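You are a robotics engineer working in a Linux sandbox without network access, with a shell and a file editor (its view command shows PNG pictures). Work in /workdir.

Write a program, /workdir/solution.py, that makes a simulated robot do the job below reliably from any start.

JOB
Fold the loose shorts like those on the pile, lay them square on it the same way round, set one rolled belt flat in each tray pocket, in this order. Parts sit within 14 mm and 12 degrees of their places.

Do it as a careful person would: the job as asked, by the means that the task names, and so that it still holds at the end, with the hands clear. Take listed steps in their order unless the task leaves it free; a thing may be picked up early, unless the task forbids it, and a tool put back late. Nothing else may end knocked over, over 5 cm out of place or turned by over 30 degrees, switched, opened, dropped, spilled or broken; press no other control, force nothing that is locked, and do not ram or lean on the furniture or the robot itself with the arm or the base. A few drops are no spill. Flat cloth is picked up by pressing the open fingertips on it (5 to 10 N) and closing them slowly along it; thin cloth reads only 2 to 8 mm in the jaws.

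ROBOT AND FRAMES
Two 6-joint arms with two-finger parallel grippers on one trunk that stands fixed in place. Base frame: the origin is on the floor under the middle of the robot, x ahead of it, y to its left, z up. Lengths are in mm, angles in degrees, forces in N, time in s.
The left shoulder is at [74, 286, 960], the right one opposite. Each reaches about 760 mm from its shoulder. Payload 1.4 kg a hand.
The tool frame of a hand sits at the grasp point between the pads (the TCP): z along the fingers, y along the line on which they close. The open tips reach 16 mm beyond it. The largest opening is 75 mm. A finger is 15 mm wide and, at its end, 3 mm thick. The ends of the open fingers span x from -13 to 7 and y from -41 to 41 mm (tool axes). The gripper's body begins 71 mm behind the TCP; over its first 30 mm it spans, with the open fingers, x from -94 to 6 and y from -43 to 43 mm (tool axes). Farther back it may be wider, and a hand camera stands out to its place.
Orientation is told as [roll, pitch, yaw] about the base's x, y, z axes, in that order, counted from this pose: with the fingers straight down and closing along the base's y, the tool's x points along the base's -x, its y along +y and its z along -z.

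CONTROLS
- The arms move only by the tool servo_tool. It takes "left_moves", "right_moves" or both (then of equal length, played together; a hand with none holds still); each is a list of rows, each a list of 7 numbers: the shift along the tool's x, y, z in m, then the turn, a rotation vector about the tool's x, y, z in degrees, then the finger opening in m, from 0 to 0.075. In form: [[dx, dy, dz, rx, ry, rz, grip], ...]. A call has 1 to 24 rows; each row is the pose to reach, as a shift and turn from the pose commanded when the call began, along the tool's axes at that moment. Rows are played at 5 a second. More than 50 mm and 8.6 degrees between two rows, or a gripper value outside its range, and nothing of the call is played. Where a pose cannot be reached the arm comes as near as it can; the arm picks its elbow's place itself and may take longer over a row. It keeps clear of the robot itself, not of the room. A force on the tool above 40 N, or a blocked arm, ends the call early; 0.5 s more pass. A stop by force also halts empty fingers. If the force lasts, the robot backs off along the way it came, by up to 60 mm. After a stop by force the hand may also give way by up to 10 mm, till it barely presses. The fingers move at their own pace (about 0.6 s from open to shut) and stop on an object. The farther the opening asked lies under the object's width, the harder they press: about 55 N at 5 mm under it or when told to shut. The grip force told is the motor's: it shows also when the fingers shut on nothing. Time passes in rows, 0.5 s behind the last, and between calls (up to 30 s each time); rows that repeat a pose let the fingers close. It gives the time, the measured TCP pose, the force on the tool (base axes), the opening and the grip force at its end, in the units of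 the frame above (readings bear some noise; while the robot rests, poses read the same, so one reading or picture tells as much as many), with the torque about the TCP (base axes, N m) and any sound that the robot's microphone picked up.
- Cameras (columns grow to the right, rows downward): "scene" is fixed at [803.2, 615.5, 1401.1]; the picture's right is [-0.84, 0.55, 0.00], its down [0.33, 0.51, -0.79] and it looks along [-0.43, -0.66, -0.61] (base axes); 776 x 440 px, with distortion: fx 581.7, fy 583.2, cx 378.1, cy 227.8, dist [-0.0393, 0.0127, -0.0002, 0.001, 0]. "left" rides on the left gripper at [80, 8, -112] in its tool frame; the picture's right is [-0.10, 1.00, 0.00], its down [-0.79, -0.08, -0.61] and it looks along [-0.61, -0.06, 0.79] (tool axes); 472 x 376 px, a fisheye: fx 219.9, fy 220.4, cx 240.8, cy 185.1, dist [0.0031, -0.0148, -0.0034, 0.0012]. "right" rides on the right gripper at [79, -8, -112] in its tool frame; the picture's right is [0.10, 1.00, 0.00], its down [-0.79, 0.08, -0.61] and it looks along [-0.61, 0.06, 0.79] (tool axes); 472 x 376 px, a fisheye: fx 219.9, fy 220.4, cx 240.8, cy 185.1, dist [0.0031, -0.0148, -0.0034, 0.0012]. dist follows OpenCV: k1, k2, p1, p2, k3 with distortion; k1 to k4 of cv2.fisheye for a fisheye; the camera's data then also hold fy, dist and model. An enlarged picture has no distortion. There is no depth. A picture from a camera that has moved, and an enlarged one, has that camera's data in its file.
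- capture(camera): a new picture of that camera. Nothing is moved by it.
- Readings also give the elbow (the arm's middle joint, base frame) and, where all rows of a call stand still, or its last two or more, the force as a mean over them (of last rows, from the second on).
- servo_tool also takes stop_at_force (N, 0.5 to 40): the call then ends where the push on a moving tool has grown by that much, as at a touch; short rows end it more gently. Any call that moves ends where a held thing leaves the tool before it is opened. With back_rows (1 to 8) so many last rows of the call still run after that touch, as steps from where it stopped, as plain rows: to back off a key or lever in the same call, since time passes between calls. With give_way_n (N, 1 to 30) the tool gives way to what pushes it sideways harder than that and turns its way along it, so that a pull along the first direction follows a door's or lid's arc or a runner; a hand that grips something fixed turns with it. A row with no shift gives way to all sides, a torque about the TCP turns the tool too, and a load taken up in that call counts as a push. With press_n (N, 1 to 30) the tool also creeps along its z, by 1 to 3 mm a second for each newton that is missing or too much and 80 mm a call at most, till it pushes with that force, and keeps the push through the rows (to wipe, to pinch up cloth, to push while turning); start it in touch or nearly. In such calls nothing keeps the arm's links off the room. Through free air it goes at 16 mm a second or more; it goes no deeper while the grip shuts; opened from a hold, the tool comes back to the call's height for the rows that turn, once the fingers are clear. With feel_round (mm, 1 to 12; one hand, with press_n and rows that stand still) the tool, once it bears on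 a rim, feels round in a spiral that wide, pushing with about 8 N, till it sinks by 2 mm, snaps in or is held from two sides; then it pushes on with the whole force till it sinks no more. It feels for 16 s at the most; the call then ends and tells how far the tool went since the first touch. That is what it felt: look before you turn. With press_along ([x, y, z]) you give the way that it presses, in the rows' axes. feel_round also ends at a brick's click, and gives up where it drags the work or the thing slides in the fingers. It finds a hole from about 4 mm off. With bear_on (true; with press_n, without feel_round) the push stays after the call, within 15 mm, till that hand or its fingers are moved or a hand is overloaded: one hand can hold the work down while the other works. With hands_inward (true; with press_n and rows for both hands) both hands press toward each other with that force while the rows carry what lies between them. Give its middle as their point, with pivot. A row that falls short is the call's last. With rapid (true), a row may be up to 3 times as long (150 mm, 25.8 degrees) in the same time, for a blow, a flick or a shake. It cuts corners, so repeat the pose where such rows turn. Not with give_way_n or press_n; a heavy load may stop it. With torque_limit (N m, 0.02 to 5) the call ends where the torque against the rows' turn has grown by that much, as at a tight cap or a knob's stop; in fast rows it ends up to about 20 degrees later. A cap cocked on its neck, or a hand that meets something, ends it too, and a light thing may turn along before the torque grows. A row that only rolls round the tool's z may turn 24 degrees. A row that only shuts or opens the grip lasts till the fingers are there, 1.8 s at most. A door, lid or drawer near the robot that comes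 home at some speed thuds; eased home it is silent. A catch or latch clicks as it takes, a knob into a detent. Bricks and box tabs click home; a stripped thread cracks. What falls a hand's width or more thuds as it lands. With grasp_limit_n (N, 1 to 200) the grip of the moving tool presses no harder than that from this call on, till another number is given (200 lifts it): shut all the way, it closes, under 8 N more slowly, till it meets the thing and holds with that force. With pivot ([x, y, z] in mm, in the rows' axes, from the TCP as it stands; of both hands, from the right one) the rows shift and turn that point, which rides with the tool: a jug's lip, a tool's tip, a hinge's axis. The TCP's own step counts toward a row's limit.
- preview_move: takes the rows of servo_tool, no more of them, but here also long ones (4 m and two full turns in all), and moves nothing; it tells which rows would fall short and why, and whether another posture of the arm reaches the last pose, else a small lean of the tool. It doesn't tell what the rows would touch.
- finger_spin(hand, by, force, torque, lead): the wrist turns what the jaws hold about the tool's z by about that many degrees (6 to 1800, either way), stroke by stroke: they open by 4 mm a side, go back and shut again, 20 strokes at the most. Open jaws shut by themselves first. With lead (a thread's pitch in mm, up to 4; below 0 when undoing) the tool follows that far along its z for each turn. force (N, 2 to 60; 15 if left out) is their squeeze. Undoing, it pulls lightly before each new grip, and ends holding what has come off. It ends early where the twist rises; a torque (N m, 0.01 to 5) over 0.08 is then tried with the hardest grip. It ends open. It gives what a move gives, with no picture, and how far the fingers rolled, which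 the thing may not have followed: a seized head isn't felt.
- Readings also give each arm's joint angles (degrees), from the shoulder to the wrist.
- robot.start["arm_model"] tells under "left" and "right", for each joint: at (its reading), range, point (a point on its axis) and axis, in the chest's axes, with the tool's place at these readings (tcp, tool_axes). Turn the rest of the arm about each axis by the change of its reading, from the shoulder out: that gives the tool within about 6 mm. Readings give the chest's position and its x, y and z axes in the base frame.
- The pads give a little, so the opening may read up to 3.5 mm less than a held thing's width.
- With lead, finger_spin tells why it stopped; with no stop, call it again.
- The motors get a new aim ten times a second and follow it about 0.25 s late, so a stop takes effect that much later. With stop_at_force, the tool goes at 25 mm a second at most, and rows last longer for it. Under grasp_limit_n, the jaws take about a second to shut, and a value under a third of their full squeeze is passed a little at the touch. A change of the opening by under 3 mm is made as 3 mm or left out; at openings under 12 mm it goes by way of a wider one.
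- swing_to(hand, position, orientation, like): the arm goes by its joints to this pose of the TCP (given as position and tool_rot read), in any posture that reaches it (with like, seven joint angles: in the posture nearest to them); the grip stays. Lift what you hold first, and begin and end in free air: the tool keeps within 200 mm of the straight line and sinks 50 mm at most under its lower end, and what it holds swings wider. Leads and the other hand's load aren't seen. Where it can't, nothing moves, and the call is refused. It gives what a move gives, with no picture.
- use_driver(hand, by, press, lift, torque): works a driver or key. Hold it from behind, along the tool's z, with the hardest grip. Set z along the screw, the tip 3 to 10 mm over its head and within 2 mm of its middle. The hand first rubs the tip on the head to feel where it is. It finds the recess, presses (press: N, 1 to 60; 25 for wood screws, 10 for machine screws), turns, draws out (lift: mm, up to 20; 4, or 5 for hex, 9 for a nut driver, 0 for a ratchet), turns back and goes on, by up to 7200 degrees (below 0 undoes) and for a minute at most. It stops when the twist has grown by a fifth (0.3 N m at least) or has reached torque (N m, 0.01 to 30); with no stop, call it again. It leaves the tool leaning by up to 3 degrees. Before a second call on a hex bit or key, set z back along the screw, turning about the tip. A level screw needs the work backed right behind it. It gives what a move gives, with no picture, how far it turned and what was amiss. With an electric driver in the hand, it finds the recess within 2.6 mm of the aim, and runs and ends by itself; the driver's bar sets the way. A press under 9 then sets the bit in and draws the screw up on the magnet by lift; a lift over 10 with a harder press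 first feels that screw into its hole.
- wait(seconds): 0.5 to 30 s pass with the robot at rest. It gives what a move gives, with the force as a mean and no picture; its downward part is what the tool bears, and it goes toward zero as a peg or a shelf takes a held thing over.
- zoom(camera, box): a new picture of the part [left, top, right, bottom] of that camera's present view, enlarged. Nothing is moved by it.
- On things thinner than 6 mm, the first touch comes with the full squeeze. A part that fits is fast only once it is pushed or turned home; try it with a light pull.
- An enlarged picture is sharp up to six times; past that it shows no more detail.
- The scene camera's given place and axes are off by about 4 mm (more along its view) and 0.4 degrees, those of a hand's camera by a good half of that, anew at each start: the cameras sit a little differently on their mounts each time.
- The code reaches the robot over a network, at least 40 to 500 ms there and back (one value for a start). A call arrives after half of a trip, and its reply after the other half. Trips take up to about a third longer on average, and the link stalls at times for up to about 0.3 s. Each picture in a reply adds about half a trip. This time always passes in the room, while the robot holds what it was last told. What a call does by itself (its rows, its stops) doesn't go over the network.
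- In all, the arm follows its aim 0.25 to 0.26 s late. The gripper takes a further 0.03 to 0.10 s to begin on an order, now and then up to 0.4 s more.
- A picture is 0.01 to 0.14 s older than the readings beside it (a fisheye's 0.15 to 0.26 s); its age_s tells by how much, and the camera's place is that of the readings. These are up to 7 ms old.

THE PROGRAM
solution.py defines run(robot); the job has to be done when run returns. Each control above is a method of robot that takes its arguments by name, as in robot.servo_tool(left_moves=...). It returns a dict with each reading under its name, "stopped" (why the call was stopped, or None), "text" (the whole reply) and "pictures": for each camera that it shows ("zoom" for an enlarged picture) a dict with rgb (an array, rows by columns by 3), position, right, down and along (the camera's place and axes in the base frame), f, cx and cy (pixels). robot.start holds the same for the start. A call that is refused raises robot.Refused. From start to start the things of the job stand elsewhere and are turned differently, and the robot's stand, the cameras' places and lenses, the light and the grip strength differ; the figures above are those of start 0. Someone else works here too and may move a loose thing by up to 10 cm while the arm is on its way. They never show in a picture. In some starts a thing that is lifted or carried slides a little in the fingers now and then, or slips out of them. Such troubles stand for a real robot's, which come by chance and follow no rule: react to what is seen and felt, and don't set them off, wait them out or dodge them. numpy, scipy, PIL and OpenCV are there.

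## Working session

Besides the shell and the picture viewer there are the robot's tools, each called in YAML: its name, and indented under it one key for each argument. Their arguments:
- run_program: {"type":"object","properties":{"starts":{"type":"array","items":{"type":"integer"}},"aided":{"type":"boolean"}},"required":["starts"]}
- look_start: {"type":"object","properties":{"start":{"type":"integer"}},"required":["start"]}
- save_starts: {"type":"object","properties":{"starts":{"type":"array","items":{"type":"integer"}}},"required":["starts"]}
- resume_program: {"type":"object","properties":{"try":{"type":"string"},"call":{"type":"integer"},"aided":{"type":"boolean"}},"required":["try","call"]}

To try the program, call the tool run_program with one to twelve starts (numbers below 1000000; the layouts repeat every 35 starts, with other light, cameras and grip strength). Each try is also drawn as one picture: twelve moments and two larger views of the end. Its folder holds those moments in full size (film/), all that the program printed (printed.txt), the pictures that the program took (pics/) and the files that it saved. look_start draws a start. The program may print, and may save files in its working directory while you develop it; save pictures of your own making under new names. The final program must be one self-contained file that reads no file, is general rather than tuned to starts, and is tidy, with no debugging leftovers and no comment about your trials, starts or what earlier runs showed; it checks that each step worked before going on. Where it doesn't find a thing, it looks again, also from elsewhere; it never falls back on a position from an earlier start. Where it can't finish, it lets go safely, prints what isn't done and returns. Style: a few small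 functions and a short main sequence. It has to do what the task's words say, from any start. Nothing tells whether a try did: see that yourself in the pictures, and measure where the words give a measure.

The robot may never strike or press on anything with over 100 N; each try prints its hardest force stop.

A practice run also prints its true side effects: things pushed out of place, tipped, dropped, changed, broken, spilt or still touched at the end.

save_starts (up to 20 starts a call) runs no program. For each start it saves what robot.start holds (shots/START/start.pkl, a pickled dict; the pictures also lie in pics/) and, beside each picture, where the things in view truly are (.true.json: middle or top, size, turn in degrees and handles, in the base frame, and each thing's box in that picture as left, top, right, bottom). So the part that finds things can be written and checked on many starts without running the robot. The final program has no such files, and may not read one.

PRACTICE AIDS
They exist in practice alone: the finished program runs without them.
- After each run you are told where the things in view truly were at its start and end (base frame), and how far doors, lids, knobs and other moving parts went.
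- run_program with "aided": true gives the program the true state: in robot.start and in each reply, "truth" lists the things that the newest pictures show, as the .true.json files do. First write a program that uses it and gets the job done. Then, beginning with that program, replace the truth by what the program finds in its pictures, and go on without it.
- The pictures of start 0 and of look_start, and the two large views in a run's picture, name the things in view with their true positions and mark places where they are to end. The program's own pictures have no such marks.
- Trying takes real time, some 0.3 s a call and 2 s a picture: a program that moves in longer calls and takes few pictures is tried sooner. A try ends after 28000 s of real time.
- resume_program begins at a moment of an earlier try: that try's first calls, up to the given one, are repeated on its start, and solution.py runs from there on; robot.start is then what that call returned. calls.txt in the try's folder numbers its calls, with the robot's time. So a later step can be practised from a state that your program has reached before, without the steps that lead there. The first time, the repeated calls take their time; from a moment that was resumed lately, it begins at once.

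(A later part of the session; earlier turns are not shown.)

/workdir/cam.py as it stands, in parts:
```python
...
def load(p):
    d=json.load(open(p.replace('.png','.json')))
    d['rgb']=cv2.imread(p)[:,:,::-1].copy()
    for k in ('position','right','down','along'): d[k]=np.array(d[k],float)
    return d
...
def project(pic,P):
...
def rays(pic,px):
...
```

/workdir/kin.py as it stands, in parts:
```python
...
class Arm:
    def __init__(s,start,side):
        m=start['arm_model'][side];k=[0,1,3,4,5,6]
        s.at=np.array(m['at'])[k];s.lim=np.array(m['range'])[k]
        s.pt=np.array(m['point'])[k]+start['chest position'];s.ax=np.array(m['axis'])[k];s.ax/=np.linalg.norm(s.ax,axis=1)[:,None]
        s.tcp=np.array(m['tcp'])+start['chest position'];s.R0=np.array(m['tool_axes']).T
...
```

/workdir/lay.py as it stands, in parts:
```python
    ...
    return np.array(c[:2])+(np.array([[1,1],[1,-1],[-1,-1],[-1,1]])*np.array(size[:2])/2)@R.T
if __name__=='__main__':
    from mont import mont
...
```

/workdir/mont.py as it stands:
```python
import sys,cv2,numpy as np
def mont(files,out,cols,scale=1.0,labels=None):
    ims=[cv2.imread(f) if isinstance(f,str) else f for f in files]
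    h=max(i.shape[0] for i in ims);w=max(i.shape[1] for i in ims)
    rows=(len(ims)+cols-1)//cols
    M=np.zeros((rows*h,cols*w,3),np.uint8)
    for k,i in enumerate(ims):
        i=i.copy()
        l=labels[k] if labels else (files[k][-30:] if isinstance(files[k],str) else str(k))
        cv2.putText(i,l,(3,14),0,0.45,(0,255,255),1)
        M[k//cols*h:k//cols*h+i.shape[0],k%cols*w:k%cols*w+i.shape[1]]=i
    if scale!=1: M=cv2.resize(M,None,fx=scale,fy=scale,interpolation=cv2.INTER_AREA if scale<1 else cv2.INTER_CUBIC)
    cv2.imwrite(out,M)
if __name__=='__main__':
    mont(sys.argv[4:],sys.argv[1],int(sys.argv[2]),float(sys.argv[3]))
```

View /workdir/v/a.png

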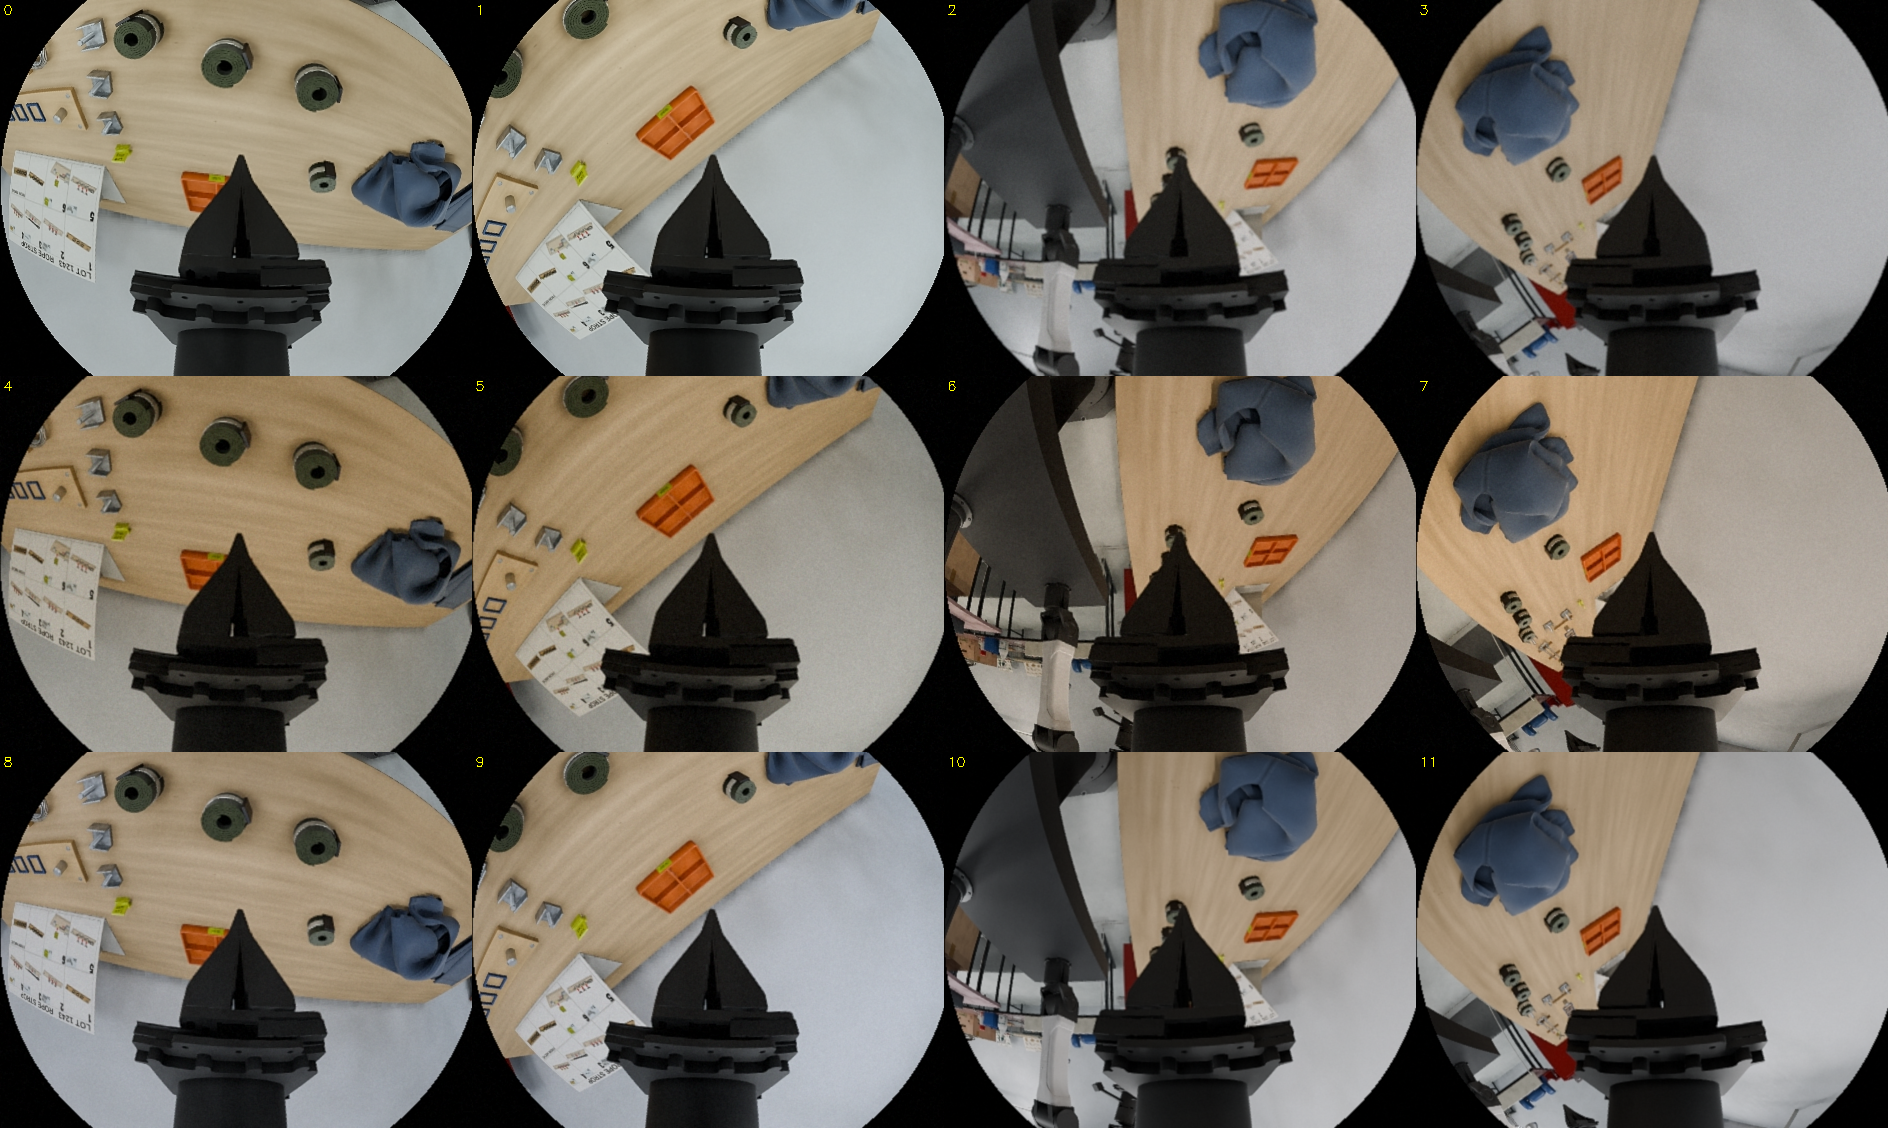

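```bash
cd /workdir && cat > an2.py <<'P'
import pickle,cv2,numpy as np,sys
from cam import *
from kin import *
from scipy.optimize import least_squares
from scipy.ndimage import map_coordinates
np.set_printoptions(precision=2,suppress=True,linewidth=200)
def moved(p,x):
    q=dict(p);R=Rot.from_rotvec(x[:3],degrees=True).as_matrix()
    for k in('right','down','along'): q[k]=R@p[k]
    q['position']=p['position']+x[3:6];return q
X0,Y1=240,700
BELTS=[(352,-369),(323,-481),(530,-169),(359,-256)]
def feats(p):
    im=cv2.GaussianBlur(p['rgb'].astype(np.float32),(0,0),0.7)+3
    s=im.sum(2);w=(im[...,0]-im[...,2])/s
    return im,s/3,w
def usable(uv):
    u,v=uv.T
    return (np.hypot(u-240,v-186)<225)&(v>4)&(v<370)&~((v>148)&(np.abs(u-236)<np.minimum(14+(v-148)*0.75,115)))
def edgepts(p,q,w,lum,rng):
    out=[]
    for k,(a,b,inn) in enumerate([([X0,-900],[X0,Y1],[1,0]),([X0+700,-500],[X0+700,Y1],[-1,0]),([X0,Y1],[X0+700,Y1],[0,-1])]):
        t=np.linspace(0.02,0.98,80 if k<2 else 30)[:,None];P=np.c_[np.array(a)*(1-t)+np.array(b)*t,np.full(len(t),740.)]
        uv=project(q,P);d=project(q,P+np.r_[np.array(b)-a,0]*1e-3)-uv;d/=np.linalg.norm(d,axis=1)[:,None];n=np.c_[-d[:,1],d[:,0]]
        n*=np.sign(((project(q,P+np.r_[inn,0])-uv)*n).sum(1))[:,None]
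        s=np.arange(-rng,rng+.1,.25);S=uv[:,None]+s[None,:,None]*n[:,None]
        pr=map_coordinates(w,[S[...,1],S[...,0]],order=1);L=map_coordinates(lum,[S[...,1],S[...,0]],order=1)
        g=np.zeros_like(pr);g[:,6:-6]=pr[:,12:]-pr[:,:-12];g[:,6:-6]*=(pr[:,12:]>0.07)&(pr[:,12:]<0.27)&(L[:,12:]>60)&(pr[:,:-12]>-0.06)
        i=g.argmax(1);ok=usable(uv)&(g.max(1)>0.04)
        e=uv+s[i][:,None]*n;ok&=usable(e)
        out+=[(k,x) for x in e[ok]]
    return out
def blobs(p,im,lum,w):
    r,g,b=im.transpose(2,0,1)
    tab=np.median(lum[(w>0.08)&(w<0.25)&(lum>50)])
    m=((lum<0.55*tab)&(g>b*1.02)&(g>0.85*r)).astype(np.uint8)
    m=cv2.morphologyEx(m,cv2.MORPH_CLOSE,np.ones((5,5),np.uint8))
    out=[]
    for c in cv2.findContours(m,cv2.RETR_EXTERNAL,cv2.CHAIN_APPROX_NONE)[0]:
        h=cv2.convexHull(c);M=cv2.moments(h)
        if M['m00']>60 and usable(h[:,0]).all(): out.append((M['m10']/M['m00'],M['m01']/M['m00'],M['m00']))
    return np.array(out).reshape(-1,3)
a=np.linspace(0,2*np.pi,24,endpoint=False)
CYL=np.r_[np.c_[26*np.cos(a),26*np.sin(a),0*a+740],np.c_[26*np.cos(a),26*np.sin(a),0*a+776]]
def beltuv(q,b):
    u=project(q,CYL+[*b,0]);M=cv2.moments(cv2.convexHull((u*16).astype(np.float32)));return np.array([M['m10']/M['m00']/16,M['m01']/M['m00']/16,M['m00']/256])
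def resid(q,E,B,x0=X0,y1=Y1,dep=700):
    r=[]
    if E:
        k=np.array([e[0] for e in E]);d=rays(q,np.array([e[1] for e in E]))
        a=np.array([[x0,0,740],[x0+dep,0,740],[0,y1,740.]])[k];t=np.array([[0,1,0],[0,1,0],[1,0,0.]])[k]
        n=np.cross(a-q['position'],t);n/=np.linalg.norm(n,axis=1)[:,None];r=list((n*d).sum(1)*220*0.5)
    for b,uv,off in B: r+=list(project(q,np.r_[b,758.])+off-uv)
    return np.array(r)
def solve(p):
    im,lum,w=feats(p);x=np.zeros(6);bl=blobs(p,im,lum,w)
    for rng in (30,12,5,4):
        q=moved(p,x);E=edgepts(p,q,w,lum,rng);B=[]
        for b in BELTS:
            u=beltuv(q,b)
            if len(bl):
                d=np.linalg.norm(bl[:,:2]-u[:2],axis=1);j=d.argmin()
                if d[j]<rng+3 and 0.7<bl[j,2]/u[2]<1.3: B.append((b,bl[j,:2],u[:2]-project(q,np.r_[b,758.])))
        f=least_squares(lambda x:np.r_[resid(moved(p,x),E,B),x[:3]/4,x[3:]/20],x,loss='cauchy',f_scale=rng/6,x_scale=[1,1,1,8,8,8]);x=f.x
    sd=np.sqrt(np.diag(np.linalg.inv(f.jac.T@f.jac)))
    return x,sd,E,B,np.median(np.abs(f.fun[:-6])) if len(f.fun)>6 else 9
if __name__=='__main__':
  for s in (5,40,75):
    D=pickle.load(open(f'runs/016_start{s}/cal.pkl','rb'));O=[];ims=[]
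    for e in D:
        x,sd,E,B,m=solve(e['pic']);p={k:v for k,v in e['pic'].items() if k!='rgb'}
        O.append(dict(cam=e['cam'],read=e['read'],pic=p,x=x,sd=sd,E=E,B=B))
        if s==5 and len(O)%3==0:print(e['cam'],x,sd,len(E),len(B),round(m,2))
    pickle.dump(O,open(f'v/obs{s}.pkl','wb'))
P
time python3 an2.py
```

```text
right [ 0.79 -2.19  1.37 -5.11  0.43 -1.28] [0.51 0.75 0.39 4.42 2.79 4.56] 52 3 0.11
right [ 0.43 -1.97  1.76 -2.55 -1.6   1.67] [0.34 0.48 0.4  2.18 2.01 2.52] 55 4 0.11
right [-1.14 -2.81  1.71 -4.41  5.15  4.83] [0.3  0.65 0.22 4.87 3.21 8.22] 110 2 0.14
right [-0.11 -2.58  1.75 -1.5  -1.65  5.95] [0.31 0.55 0.25 5.19 3.84 5.29] 102 3 0.12
right [ 1.17 -1.9   1.09 -3.23 -0.41 -0.45] [0.29 0.36 0.3  3.28 2.16 2.4 ] 79 2 0.13
right [ 0.03 -2.09  2.39 -6.52  4.43  2.94] [0.85 1.42 1.3  9.4  6.91 9.51] 59 1 0.12
right [-0.78 -2.31  1.62 -6.13  3.99  5.66] [0.27 0.37 0.35 2.4  2.38 4.01] 89 3 0.12
right [-1.02 -2.54  1.04  1.04  1.69  3.41] [ 0.42  1.11  0.92  9.46  9.   18.52] 70 1 0.01
right [ 0.39 -2.2   1.49 -5.69 -3.61  2.31] [0.39 0.29 0.28 2.3  2.66 2.45] 60 3 0.02
right [ 0.18 -2.18  2.08 -9.33 -4.14  3.51] [0.39 0.32 0.57 2.27 3.   2.99] 54 4 0.02
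right [-1.18 -2.44  0.53 -2.85  0.68  0.46] [ 1.08  1.08  2.4   9.83 16.16 18.13] 46 1 0.11
right [-0.04 -0.62  1.59 -7.99  1.46  4.92] [ 0.91  0.56  1.99 10.04 10.   12.62] 67 3 0.01
left [  4.5    0.59   7.28 -30.19   0.     1.32] [ 0.46  1.51  0.36 11.   20.   19.03] 77 0 0.12
left [ 1.15  1.32  0.71  1.11 -0.   -3.41] [ 0.54  1.59  0.41 11.77 20.   17.14] 64 0 0.1
left [ 0.04  1.26  0.13 -3.14  0.    0.86] [ 3.86  2.36  1.11 19.84 20.   20.01] 41 0 0.1
left [ 2.24  0.79  0.72 -4.82  0.12 -0.25] [ 1.8   2.46  1.02 15.6  17.81 18.74] 17 1 0.22
left [ 1.16  1.73  0.11 -0.52  0.   -4.74] [ 0.81  1.63  0.49 18.06 20.   10.34] 56 0 0.13
left [ -31.13   15.06   13.44   -0.45   -0.   -163.73] [ 3.89  3.18  2.48 20.03 20.   26.28] 17 0 0.36
left [  3.     1.16   3.36 -11.26  -0.     3.53] [ 0.47  1.97  0.6  18.15 20.   19.75] 76 0 0.12
left [ 0.59  2.12  0.88 -4.2   0.    1.26] [ 0.45  1.8   0.45 19.06 20.   11.79] 70 0 0.13
left [ -1.27   1.6   -0.99  -1.4    0.   -13.48] [ 0.35  1.47  0.63 19.89 20.    4.24] 66 0 0.1
left [-1.11  2.02 -0.7   3.25  0.   -8.76] [ 0.44  2.17  0.46 17.9  20.   20.67] 68 0 0.1
left [-0.98  2.33  0.68 -2.02 -0.   -4.4 ] [ 0.49  1.68  0.38 20.33 20.    5.82] 81 0 0.12
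left [ 1.21  2.04 -0.23 -0.51  0.   -2.3 ] [ 0.85  1.47  4.   20.03 20.   20.68] 58 0 0.06
real	0m14.878s
user	0m14.408s
sys	0m0.428s
```

```bash
cd /workdir && sed -i 's/m=((lum<0.55\*tab)&(g>b\*1.02)&(g>0.85\*r))/m=((lum<0.55*tab)\&(g>b*0.92)\&(g>0.8*r))/' an2.py && python3 an2.py | tail -12 && cat > an3.py <<'P'
from an2 import *
def setup(s,h):
    d=pickle.load(open('shots/5/start.pkl','rb'));A=Arm(d,h)
    O=[o for o in pickle.load(open(f'v/obs{s}.pkl','rb')) if o['cam']==h and np.abs(o['x'][:3]).max()<9]
    for o in O:
        q=np.array(o['read'][h+'_joint angles'])[[0,1,3,4,5,6]];o['q']=q
        p,R,ax,pt=A.fk(q,True);o['ax']=ax;o['pt']=pt;o['p']=p;o['R']=R
        # gravity torque: masses at link centres
        ms=[(2,(pt[1]+pt[2])/2,1.3),(3,(pt[2]+pt[3])/2,1.0),(4,pt[4],0.45),(6,p+R@[0,0,-110],0.8),(6,p+R@[80,0,-112],0.06)]
        o['tau']=np.array([sum(ax[j]@np.cross(c-pt[j],[0,0,-9.81*m]) for k,c,m in ms if j<k)/1000 for j in range(6)])
    return A,O
def corr(o,dq,mount=np.zeros(6)):
    dq=np.radians(dq);w=dq@o['ax'];c=o['pic']['position']
    t=(np.cross(o['ax'],c-o['pt'])*dq[:,None]).sum(0)
    return np.r_[np.degrees(w)+o['R']@mount[:3],t+o['R']@mount[3:]]
if __name__=='__main__':
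 for s in (5,40,75):
  for h in ('right','left'):
    A,O=setup(s,h)
    for name,n,fn in [('off',0,lambda o,y:0),('off+comp',6,lambda o,y:y*o['tau']),('off+sign',6,lambda o,y:y*np.tanh(o['tau']/0.1)),('both',12,lambda o,y:y[:6]*o['tau']+y[6:]*np.tanh(o['tau']/0.1))]:
        def res(x): return np.concatenate([resid(moved(o['pic'],corr(o,x[:6]+fn(o,x[12:]),x[6:12])),o['E'],o['B']) for o in O]+[x[:6]/4,x[6:9]/.3,x[9:12]/2,x[12:]/3])
        f=least_squares(res,np.zeros(12+n),loss='soft_l1',f_scale=1,max_nfev=12)
        print(s,h,name,len(O),'med',np.median(np.abs(f.fun)).round(2),'p90',np.percentile(np.abs(f.fun),90).round(2),'off',f.x[:6],'mount',f.x[6:12],f.x[12:])
P
time python3 an3.py
```

```text
left [  4.5    0.59   7.28 -30.19   0.     1.32] [ 0.46  1.51  0.36 11.   20.   19.03] 77 0 0.12
left [ 1.15  1.32  0.71  1.11 -0.   -3.41] [ 0.54  1.59  0.41 11.77 20.   17.14] 64 0 0.1
left [ 0.04  1.26  0.13 -3.14  0.    0.86] [ 3.86  2.36  1.11 19.84 20.   20.01] 41 0 0.1
left [ 0.68  0.92  1.48 -3.04  0.    1.65] [ 4.11  2.79  2.3  18.52 20.   19.68] 20 0 0.24
left [ 1.16  1.73  0.11 -0.52  0.   -4.74] [ 0.81  1.63  0.49 18.06 20.   10.34] 56 0 0.13
left [ -31.13   15.06   13.44   -0.45   -0.   -163.73] [ 3.89  3.18  2.48 20.03 20.   26.28] 17 0 0.36
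left [  3.     1.16   3.36 -11.26  -0.     3.53] [ 0.47  1.97  0.6  18.15 20.   19.75] 76 0 0.12
left [ 0.59  2.12  0.88 -4.2   0.    1.26] [ 0.45  1.8   0.45 19.06 20.   11.79] 70 0 0.13
left [ -1.27   1.62  -0.97  -1.4    0.   -13.39] [ 0.34  1.47  0.61 19.9  20.    4.15] 67 0 0.1
left [-1.11  2.03 -0.7   3.25 -0.   -8.76] [ 0.44  2.18  0.46 17.91 20.   20.68] 68 0 0.1
left [-0.98  2.33  0.68 -2.02 -0.   -4.4 ] [ 0.49  1.68  0.38 20.33 20.    5.82] 81 0 0.12
left [ 1.21  2.04 -0.23 -0.51  0.   -2.3 ] [ 0.85  1.47  4.   20.03 20.   20.68] 58 0 0.06
5 right off 34 med 0.23 p90 0.81 off [-0.42 -0.87  0.84 -1.44 -1.4  -1.77] mount [ 0.13 -0.25 -0.06 -0.63  1.94 -4.1 ] []
5 right off+comp 34 med 0.14 p90 0.63 off [-0.38 -2.02  1.35 -1.71 -1.41 -1.81] mount [ 0.08 -0.1  -0.06 -1.94  1.52 -3.31] [-0.    0.09  0.04  0.11 -0.05  0.15]
5 right off+sign 34 med 0.24 p90 0.76 off [-0.41 -0.68  0.53 -1.37 -1.41 -1.39] mount [ 0.11 -0.27 -0.46 -0.79  0.83 -4.36] [ 0.   -0.17  0.36 -0.15 -0.06  0.05]
5 right both 34 med 0.14 p90 0.64 off [-0.38 -1.25  0.87 -1.7  -1.41 -1.81] mount [ 0.08 -0.1  -0.06 -1.95  1.5  -3.32] [ 0.    0.09  0.04  0.11  0.06 -0.15 -0.   -0.78  0.49 -0.01 -0.04  0.09]
5 left off 34 med 0.55 p90 2.21 off [-1.37  2.12 -1.74  2.09 -0.61  0.63] mount [-0.13 -0.8  -0.08 -0.15  1.56 -2.45] []
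5 left off+comp 34 med 0.46 p90 2.42 off [-1.28  2.62 -4.    2.58 -0.55  0.69] mount [-0.41 -0.63 -0.09  0.75  2.35 -2.24] [ 0.   -0.02  0.3   0.13  1.86  0.08]
5 left off+sign 34 med 0.52 p90 2.57 off [-1.31  1.24 -0.73  0.18 -0.29  0.75] mount [-0.3  -0.78 -0.11 -0.87  2.94 -2.89] [ 0.    0.68 -0.41  1.57  0.62 -0.13]
5 left both 34 med 0.5 p90 2.32 off [-1.79  1.8  -2.07  1.17 -0.57  0.95] mount [-0.5  -0.69  0.16 -1.03  0.96 -3.  ] [-0.   -0.04  0.16  0.2  -4.11  6.57  0.    1.01 -1.12  1.23  1.73 -2.12]
40 right off 35 med 0.26 p90 0.85 off [-0.43 -0.89  0.95 -1.7  -1.49 -1.6 ] mount [ 0.26 -0.05 -0.13 -0.19  4.05 -2.22] []
40 right off+comp 35 med 0.19 p90 0.76 off [-0.39 -2.13  1.49 -2.   -1.5  -1.68] mount [ 0.19  0.15 -0.11 -1.47  3.42 -1.23] [-0.    0.09  0.04  0.19  0.09  0.26]
40 right off+sign 35 med 0.26 p90 0.83 off [-0.41 -0.81  0.63 -1.66 -1.49 -1.81] mount [ 0.23 -0.06  0.05 -0.11  4.24 -2.41] [ 0.   -0.06  0.35 -0.09 -0.05  0.09]
40 right both 35 med 0.19 p90 0.77 off [-0.38 -1.23  0.95 -1.99 -1.5  -1.68] mount [ 0.18  0.14 -0.11 -1.46  3.34 -1.3 ] [ 0.    0.09  0.04  0.16  0.3  -0.46 -0.   -0.91  0.53  0.01 -0.09  0.21]
40 left off 34 med 0.55 p90 2.34 off [-1.42  2.62 -2.29  2.3  -0.45  0.36] mount [-0.35 -0.32 -0.07 -2.32  2.16 -1.48] []
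40 left off+comp 34 med 0.48 p90 2.78 off [-1.33  2.92 -4.91  2.85 -0.32  0.68] mount [-0.74 -0.13  0.12 -1.08  3.71 -0.67] [ 0.   -0.01  0.39  0.18  2.69  0.09]
40 left off+sign 34 med 0.55 p90 2.85 off [-1.38  1.5  -0.98  1.24 -0.06  0.54] mount [-0.59 -0.3  -0.09 -3.37  3.48 -1.91] [ 0.    0.82 -0.55  0.68  0.73 -0.14]
40 left both 34 med 0.51 p90 2.57 off [-1.81  2.04 -2.79  2.65 -0.37  1.05] mount [-0.84 -0.12  0.44 -3.32  2.17 -1.17] [-0.   -0.03  0.25  0.3  -2.81  6.7   0.    1.13 -1.49  0.08  1.64 -2.18]
75 right off 35 med 0.22 p90 0.78 off [-0.52 -0.8   0.78 -1.54 -1.41 -1.92] mount [ 0.15 -0.19 -0.11  1.86  2.34 -5.34] []
75 right off+comp 35 med 0.16 p90 0.61 off [-0.49 -1.84  1.09 -1.77 -1.42 -2.01] mount [ 0.12 -0.05 -0.06  0.82  2.25 -4.53] [-0.    0.08  0.06  0.13 -0.01  0.12]
75 right off+sign 35 med 0.23 p90 0.77 off [-0.5  -0.69  0.5  -1.5  -1.41 -1.94] mount [ 0.14 -0.21 -0.11  1.93  2.22 -5.51] [ 0.   -0.08  0.28 -0.07 -0.05  0.06]
75 right both 35 med 0.16 p90 0.63 off [-0.48 -1.08  0.7  -1.78 -1.41 -2.1 ] mount [ 0.11 -0.05  0.03  0.76  2.25 -4.72] [-0.    0.08  0.06  0.1  -0.2  -0.76  0.   -0.75  0.39  0.03  0.03  0.24]
75 left off 33 med 0.49 p90 2.03 off [-1.17  2.22 -1.87  2.02 -0.46  0.85] mount [-0.25 -0.38 -0.05 -2.4   0.94 -2.46] []
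75 left off+comp 33 med 0.41 p90 2.43 off [-1.05  2.72 -4.06  2.53 -0.35  0.95] mount [-0.55 -0.24 -0.06 -1.28  1.65 -2.09] [ 0.   -0.02  0.29  0.1   2.13  0.16]
75 left off+sign 33 med 0.48 p90 2.48 off [-1.12  1.33 -0.88  1.38 -0.14  0.98] mount [-0.42 -0.36 -0.08 -3.11  2.27 -2.85] [ 0.    0.73 -0.49  0.39  0.62 -0.12]
75 left both 33 med 0.48 p90 2.36 off [-1.55  1.76 -2.2   2.54 -0.36  1.02] mount [-0.66 -0.24 -0.02 -3.4   0.31 -2.25] [ 0.   -0.03  0.18  0.23 -3.03  6.42 -0.    0.95 -1.16 -0.18  1.58 -2.08]
real	0m41.701s
user	1m4.508s
sys	0m0.109s
```

```bash
cd /workdir && cat > an4.py <<'P'
from an3 import *
from mont import mont
for s in (5,40):
  D=pickle.load(open(f'runs/016_start{s}/cal.pkl','rb'));ims=[]
  for h in ('right','left'):
    A,O=setup(s,h)
    for o in O:
        e=[e for e in D if e['read']==o['read']][0];o['rgb']=e['pic']['rgb'];o['F']=feats(e['pic']);o['bl']=blobs(e['pic'],*o['F'])
    x=np.zeros(18)
    X=lambda o,x:corr(o,x[:6]+x[12:]*o['tau'],x[6:12])
    for rng in (0,12,6,4):
        if rng:
          for o in O:
            q=moved(o['pic'],X(o,x));o['E']=edgepts(None,q,o['F'][2],o['F'][1],rng);B=[];bl=o['bl']
            for b in BELTS:
                u=beltuv(q,b)
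                if len(bl):
                    d=np.linalg.norm(bl[:,:2]-u[:2],axis=1);j=d.argmin()
                    if d[j]<rng*2+3 and 0.7<bl[j,2]/u[2]<1.3: B.append((b,bl[j,:2],u[:2]-project(q,np.r_[b,758.])))
            o['B']=B
        def res(x): return np.concatenate([resid(moved(o['pic'],X(o,x)),o['E'],o['B']) for o in O]+[x[:6]/4,x[6:9]/.3,x[9:12]/2,x[12:]/.3])
        f=least_squares(res,x,loss='soft_l1',f_scale=1,max_nfev=12);x=f.x
        print(s,h,sum(len(o['B']) for o in O),'med',np.median(np.abs(f.fun)).round(2),'p90',np.percentile(np.abs(f.fun),90).round(2),'off',f.x[:6],'mount',f.x[6:12],f.x[12:])
    if h=='left':
      for o in O[::5][:8]:
        im=o['rgb'][:,:,::-1].copy();q=moved(o['pic'],X(o,x))
        for k,e in o['E']: cv2.circle(im,tuple(np.round(e).astype(int).tolist()),1,(0,0,255),-1)
        for b in BELTS: cv2.circle(im,tuple(np.round(beltuv(q,b)[:2]).astype(int).tolist()),2,(255,0,255),-1)
        ims.append(im)
mont(ims,'v/a.png',4,1)
P
python3 an4.py
```

```text
5 right 76 med 0.15 p90 0.64 off [-0.38 -2.02  1.35 -1.7  -1.41 -1.8 ] mount [ 0.09 -0.1  -0.07 -1.96  1.53 -3.31] [ 0.    0.09  0.04  0.11 -0.05  0.11]
5 right 76 med 0.14 p90 0.55 off [-0.41 -2.04  1.46 -1.73 -1.43 -1.82] mount [ 0.08 -0.06 -0.07 -2.01  1.58 -3.16] [0.   0.09 0.02 0.16 0.06 0.13]
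5 right 76 med 0.13 p90 0.54 off [-0.41 -2.    1.45 -1.71 -1.44 -1.81] mount [ 0.08 -0.04 -0.06 -2.06  1.52 -3.23] [-0.    0.09  0.01  0.16  0.06  0.1 ]
5 right 76 med 0.12 p90 0.53 off [-0.42 -2.    1.45 -1.71 -1.44 -1.81] mount [ 0.08 -0.04 -0.06 -2.06  1.52 -3.24] [0.   0.09 0.01 0.15 0.06 0.11]
5 left 11 med 0.46 p90 2.35 off [-1.28  2.74 -4.02  2.6  -0.56  0.69] mount [-0.38 -0.65 -0.08  0.67  2.18 -2.58] [ 0.   -0.02  0.29  0.09  1.61  0.06]
5 left 18 med 0.34 p90 1.48 off [-0.79  2.1  -2.76  2.07 -0.4   0.39] mount [-0.04 -0.32 -0.11  0.96  4.23 -2.98] [-0.   -0.02  0.18  0.15  1.08  0.55]
5 left 17 med 0.26 p90 0.79 off [-0.54  2.02 -2.2   1.82 -0.35  0.22] mount [ 0.16 -0.32 -0.11  1.23  5.54 -2.89] [-0.   -0.02  0.11  0.14  0.59  0.64]
5 left 15 med 0.24 p90 0.76 off [-0.53  1.85 -2.02  1.76 -0.37  0.18] mount [ 0.15 -0.29 -0.11  1.15  5.73 -2.49] [-0.   -0.02  0.1   0.19  0.64  0.64]
40 right 73 med 0.19 p90 0.76 off [-0.39 -2.12  1.47 -2.   -1.5  -1.67] mount [ 0.19  0.15 -0.11 -1.49  3.44 -1.27] [-0.    0.09  0.04  0.18  0.08  0.2 ]
40 right 72 med 0.19 p90 0.7 off [-0.41 -2.19  1.67 -2.05 -1.52 -1.7 ] mount [ 0.18  0.18 -0.11 -1.81  3.35 -1.11] [-0.    0.09  0.02  0.21  0.14  0.23]
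40 right 72 med 0.19 p90 0.68 off [-0.42 -2.16  1.66 -2.04 -1.53 -1.69] mount [ 0.18  0.19 -0.11 -1.81  3.33 -1.14] [-0.    0.09  0.02  0.21  0.14  0.2 ]
40 right 72 med 0.15 p90 0.67 off [-0.42 -2.15  1.65 -2.03 -1.53 -1.69] mount [ 0.18  0.2  -0.11 -1.85  3.28 -1.16] [0.   0.09 0.02 0.2  0.13 0.19]
40 left 3 med 0.47 p90 2.78 off [-1.32  2.99 -4.89  2.85 -0.33  0.21] mount [-0.69 -0.13 -0.33 -1.26  3.01 -0.98] [ 0.   -0.01  0.38  0.14  2.48  0.06]
40 left 6 med 0.36 p90 1.59 off [-0.86  2.3  -3.32  2.16 -0.2   0.22] mount [-0.34  0.19 -0.08 -1.47  4.77 -1.07] [ 0.   -0.01  0.24  0.19  1.71  0.4 ]
40 left 4 med 0.31 p90 0.82 off [-0.56  2.44 -2.8   1.93 -0.18  0.06] mount [-0.11  0.21 -0.08 -1.25  5.35 -1.15] [ 0.   -0.02  0.14  0.18  0.75  0.59]
40 left 5 med 0.3 p90 0.77 off [-0.54  2.38 -2.55  1.84 -0.18  0.03] mount [-0.12  0.18 -0.08 -1.12  5.43 -0.99] [-0.   -0.02  0.11  0.19  0.81  0.62]
```

View /workdir/v/a.png

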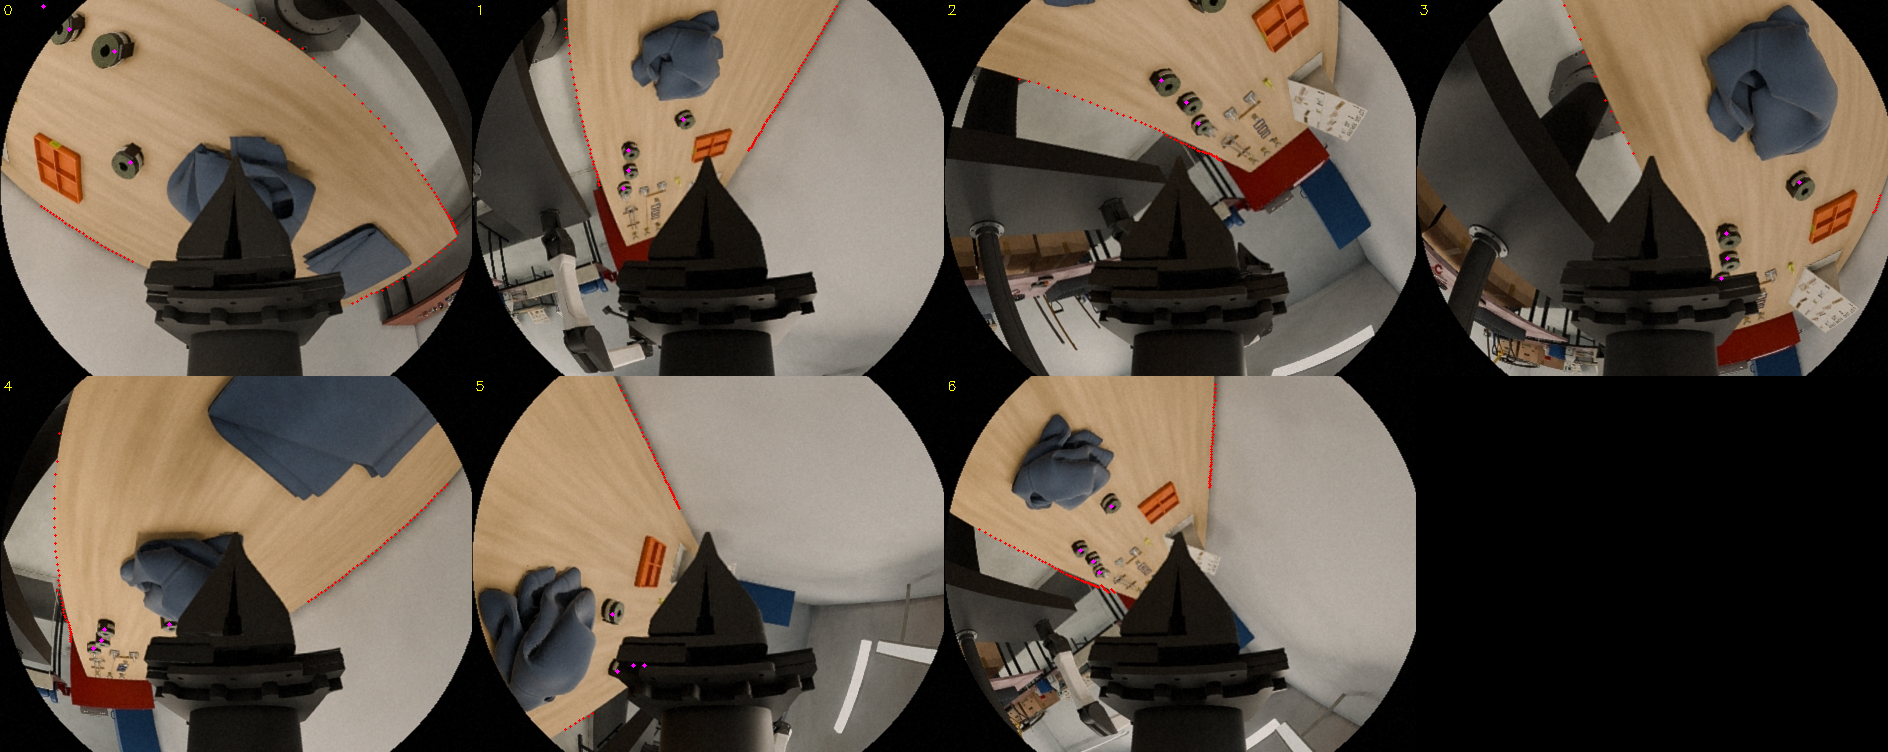

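```bash
cd /workdir && python3 - <<'P'
from cam import *
from mont import mont
import glob
ims=[]
for f in ['shots/0/pics/000_right.png','shots/3/pics/000_left.png','shots/11/pics/000_right.png','shots/22/pics/000_left.png','runs/007_start30/pics/002_left.png']:
    p=load(f);im=cv2.GaussianBlur(p['rgb'].astype(np.float32),(0,0),0.8)+4
    L=np.log(im);a=L[...,0]-L[...,1];c=L[...,1]-L[...,2];lum=L.mean(2)
    m=(a>0.08)&(a<0.4)&(c>0.1)&(c<0.6)&(lum>4.3)
    a0,c0,l0=np.median(a[m]),np.median(c[m]),np.median(lum[m]);print(a0,c0,np.exp(l0))
    cm=lambda v,s:cv2.applyColorMap(np.clip(128+v*s,0,255).astype(np.uint8),cv2.COLORMAP_JET)
    ims+=[p['rgb'][:,:,::-1],cm(a-a0,256),cm(c-c0,160),cm(lum-l0,64)]
mont(ims,'v/a.png',4,0.8)
P
```

```text
0.094613075 0.23368835 124.46923
0.14323282 0.22185802 150.49557
0.1302023 0.22910929 146.5843
0.108362675 0.1819725 162.93655
0.1599102 0.20403624 168.34335
```

View /workdir/v/a.png

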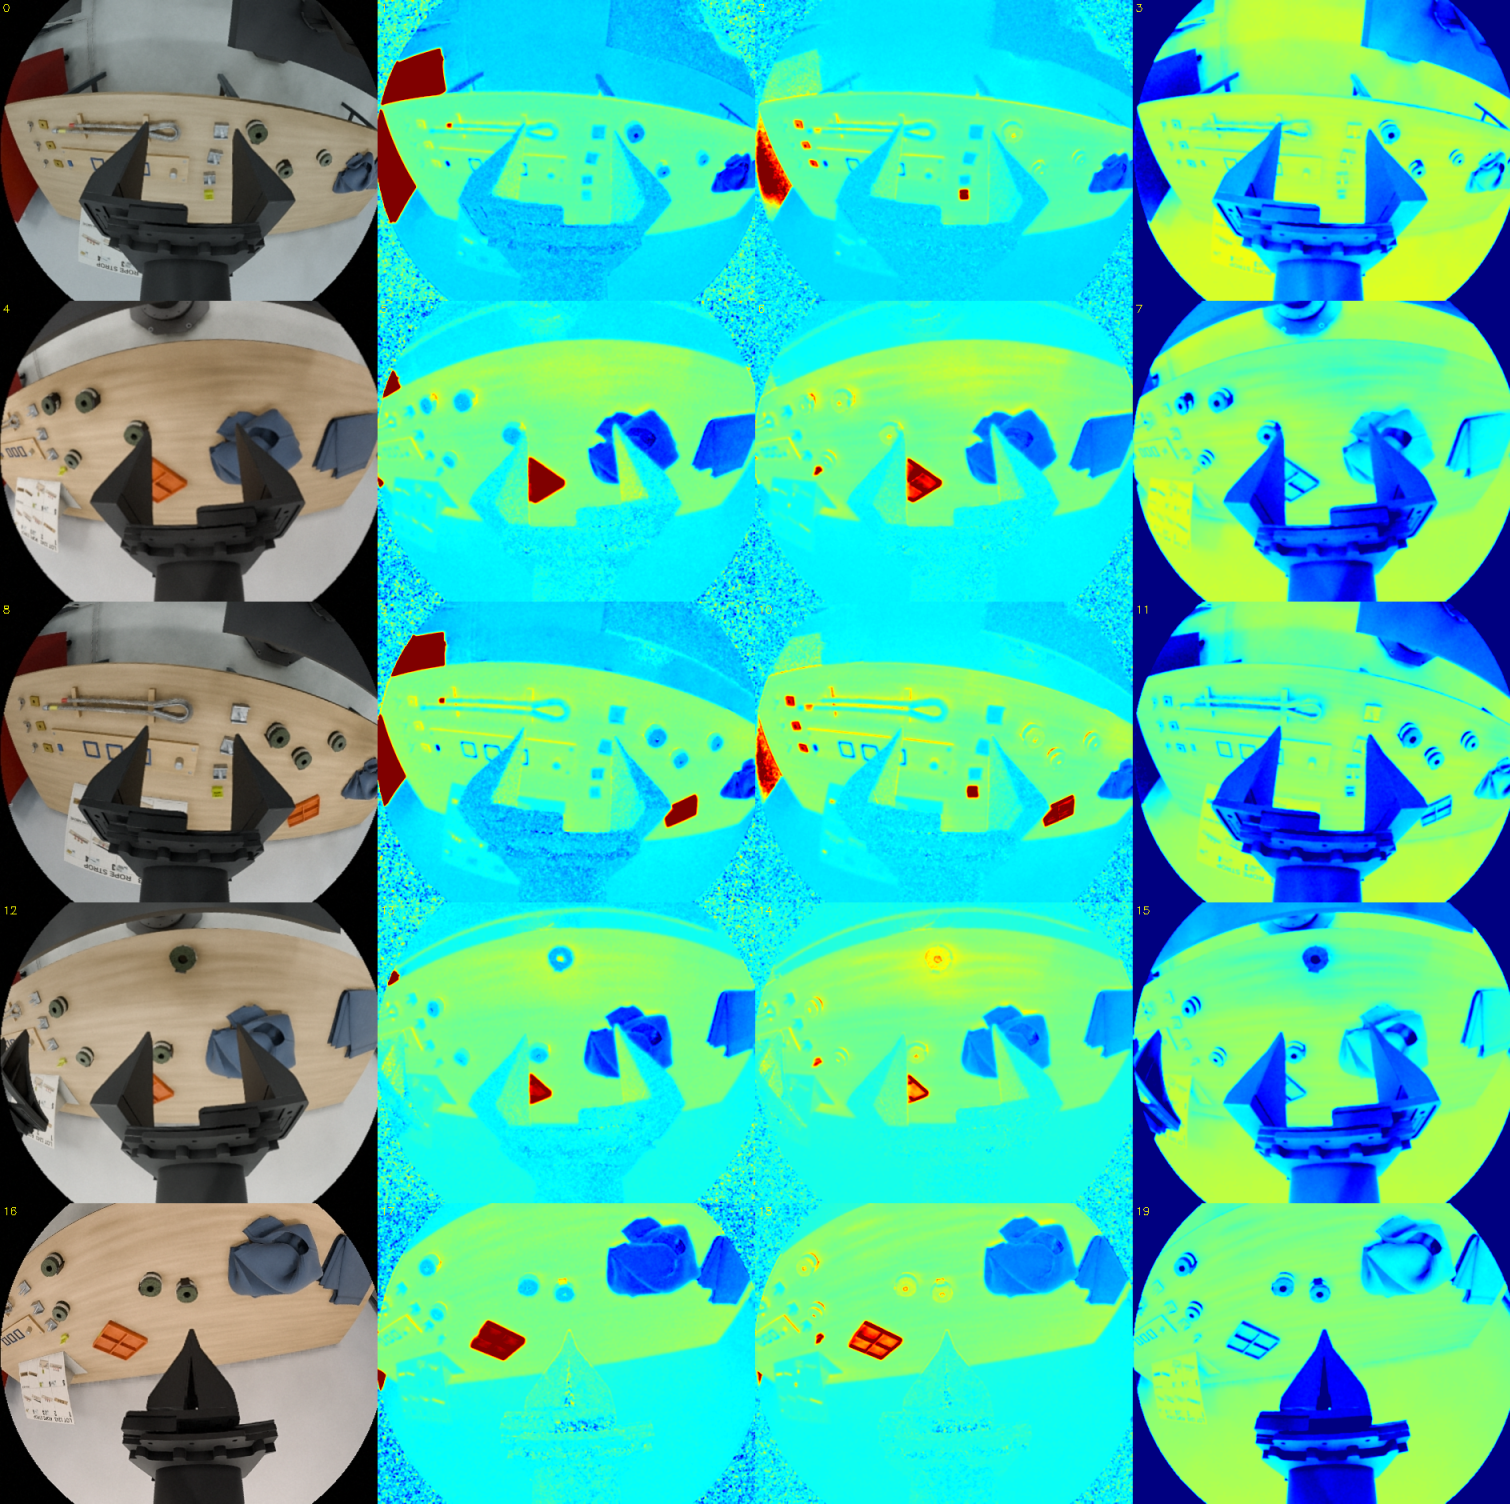

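```bash
cd /workdir && cat > an5.py <<'P'
from an3 import *
def blobs2(rgb):
    L=np.log(cv2.GaussianBlur(rgb.astype(np.float32),(0,0),0.6)+4);a=L[...,0]-L[...,1];c=L[...,1]-L[...,2];lum=L.mean(2)
    m=(a>0.05)&(a<0.4)&(c>0.1)&(c<0.6)&(lum>4.3);a0,c0=np.median(a[m]),np.median(c[m])
    bg=cv2.morphologyEx(lum,cv2.MORPH_CLOSE,np.ones((61,61),np.uint8));l0=np.median(lum[m])
    out=[]
    for mk in ((lum<l0-0.55)&(a-a0<-0.03)&(c-c0>-0.25), (a-a0>0.25)):
        mk=cv2.morphologyEx(mk.astype(np.uint8),cv2.MORPH_CLOSE,np.ones((7,7),np.uint8));o=[]
        for cc in cv2.findContours(mk,cv2.RETR_EXTERNAL,cv2.CHAIN_APPROX_NONE)[0]:
            h=cv2.convexHull(cc);M=cv2.moments(h)
            if M['m00']>60 and usable(h[:,0]).all(): o.append((M['m10']/M['m00'],M['m01']/M['m00'],M['m00']+cv2.arcLength(h,True)/2))
        out.append(np.array(o).reshape(-1,3))
    return out
t=np.linspace(-75,75,6);sq=np.r_[np.c_[t,0*t+75],np.c_[t,0*t-75],np.c_[0*t+75,t],np.c_[0*t-75,t]]
sq=Rot.from_euler('z',-85,degrees=True).apply(np.c_[sq,0*sq[:,0]]);TR=np.r_[sq+[680,-356,740],sq+[680,-356,762]]
def hull(q,P):
    M=cv2.moments(cv2.convexHull((project(q,P)*16).astype(np.float32)));return np.array([M['m10']/M['m00']/16,M['m01']/M['m00']/16,M['m00']/256])
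for s in (5,40,75):
  D=pickle.load(open(f'runs/016_start{s}/cal.pkl','rb'))
  for h in ('right','left'):
    A,O=setup(s,h)
    for o in O:
        e=[e for e in D if e['read']==o['read']][0];o['F']=feats(e['pic']);o['bl']=blobs2(e['pic']['rgb'])
    x=np.zeros(21)
    X=lambda o,x:corr(o,x[:6]+x[12:18]*o['tau'],x[6:12])
    for rng in (0,12,6,4,3):
        if rng:
          for o in O:
            q=moved(o['pic'],X(o,x));o['E']=[e for e in edgepts(None,q,o['F'][2],o['F'][1],rng) if e[0] or q['position'][0]>X0+5];B=[]
            for b,P,bl in [(b,CYL+[*b,0],o['bl'][0]) for b in BELTS]+[((680,-356),TR,o['bl'][1])]:
                u=hull(q,P)
                if len(bl):
                    d=np.linalg.norm(bl[:,:2]-u[:2],axis=1);j=d.argmin()
                    if d[j]<rng*2+3 and 0.75<bl[j,2]/u[2]<1.25: B.append((b,bl[j,:2],u[:2]-project(q,np.r_[b,758.])))
            o['B']=B
        def res(x): return np.concatenate([resid(moved(o['pic'],X(o,x)),o['E'],o['B'],X0+x[18],Y1+x[19],700+x[20]) for o in O]+[x[:6]/4,x[6:9]/.3,x[9:12]/2,x[12:18]/.2,x[18:]/5])
        f=least_squares(res,x,loss='cauchy',f_scale=0.7,max_nfev=12);x=f.x
    print(s,h,sum(len(o['B']) for o in O),'med',np.median(np.abs(f.fun)).round(2),'p90',np.percentile(np.abs(f.fun),90).round(2),'off',f.x[:6],'mount',f.x[6:12],f.x[12:18],f.x[18:])
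print(np.array([o['tau'] for o in O]).mean(0),np.array([o['tau'] for o in O]).std(0))
P
python3 an5.py
```

```text
5 right 76 med 0.13 p90 0.42 off [-0.34 -2.13  2.01 -2.05 -1.47 -1.78] mount [-0.   -0.14 -0.04 -0.73  1.11 -2.04] [-0.    0.09 -0.    0.15  0.    0.3 ] [ 0.01 15.1  -5.15]
5 left 22 med 0.11 p90 0.31 off [-0.59  1.97 -2.32  2.52 -0.44  0.57] mount [-0.15 -0.39 -0.03  1.43  1.06 -6.14] [-0.    0.    0.09  0.01  0.54  0.85] [-2.84 13.97 -3.86]
40 right 64 med 0.15 p90 0.51 off [-0.41 -2.02  1.76 -2.08 -1.57 -1.79] mount [ 0.08  0.05 -0.04 -0.38  2.5  -1.11] [0.   0.08 0.01 0.14 0.02 0.42] [-0.7  15.99 -2.73]
40 left 23 med 0.14 p90 0.39 off [-0.64  2.2  -2.67  2.48 -0.26  0.34] mount [-0.38  0.12 -0.04 -1.03  1.48 -3.68] [-0.   -0.    0.12  0.04  0.74  0.79] [-2.66 13.53 -4.01]
75 right 76 med 0.14 p90 0.45 off [-0.44 -1.82  1.48 -2.01 -1.49 -1.97] mount [ 0.   -0.07 -0.05  1.52  1.49 -3.88] [0.   0.08 0.04 0.11 0.02 0.36] [-0.46 15.74 -5.1 ]
75 left 23 med 0.1 p90 0.33 off [-0.64  2.01 -2.34  2.49 -0.35  0.91] mount [-0.37  0.    0.02 -1.45 -0.94 -5.73] [ 0.   -0.    0.09 -0.02  0.65  0.85] [-2.77 16.31 -4.62]
[ 0.    5.44  5.    0.84 -0.1   0.15] [0.   2.23 0.48 0.45 0.18 0.19]
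```

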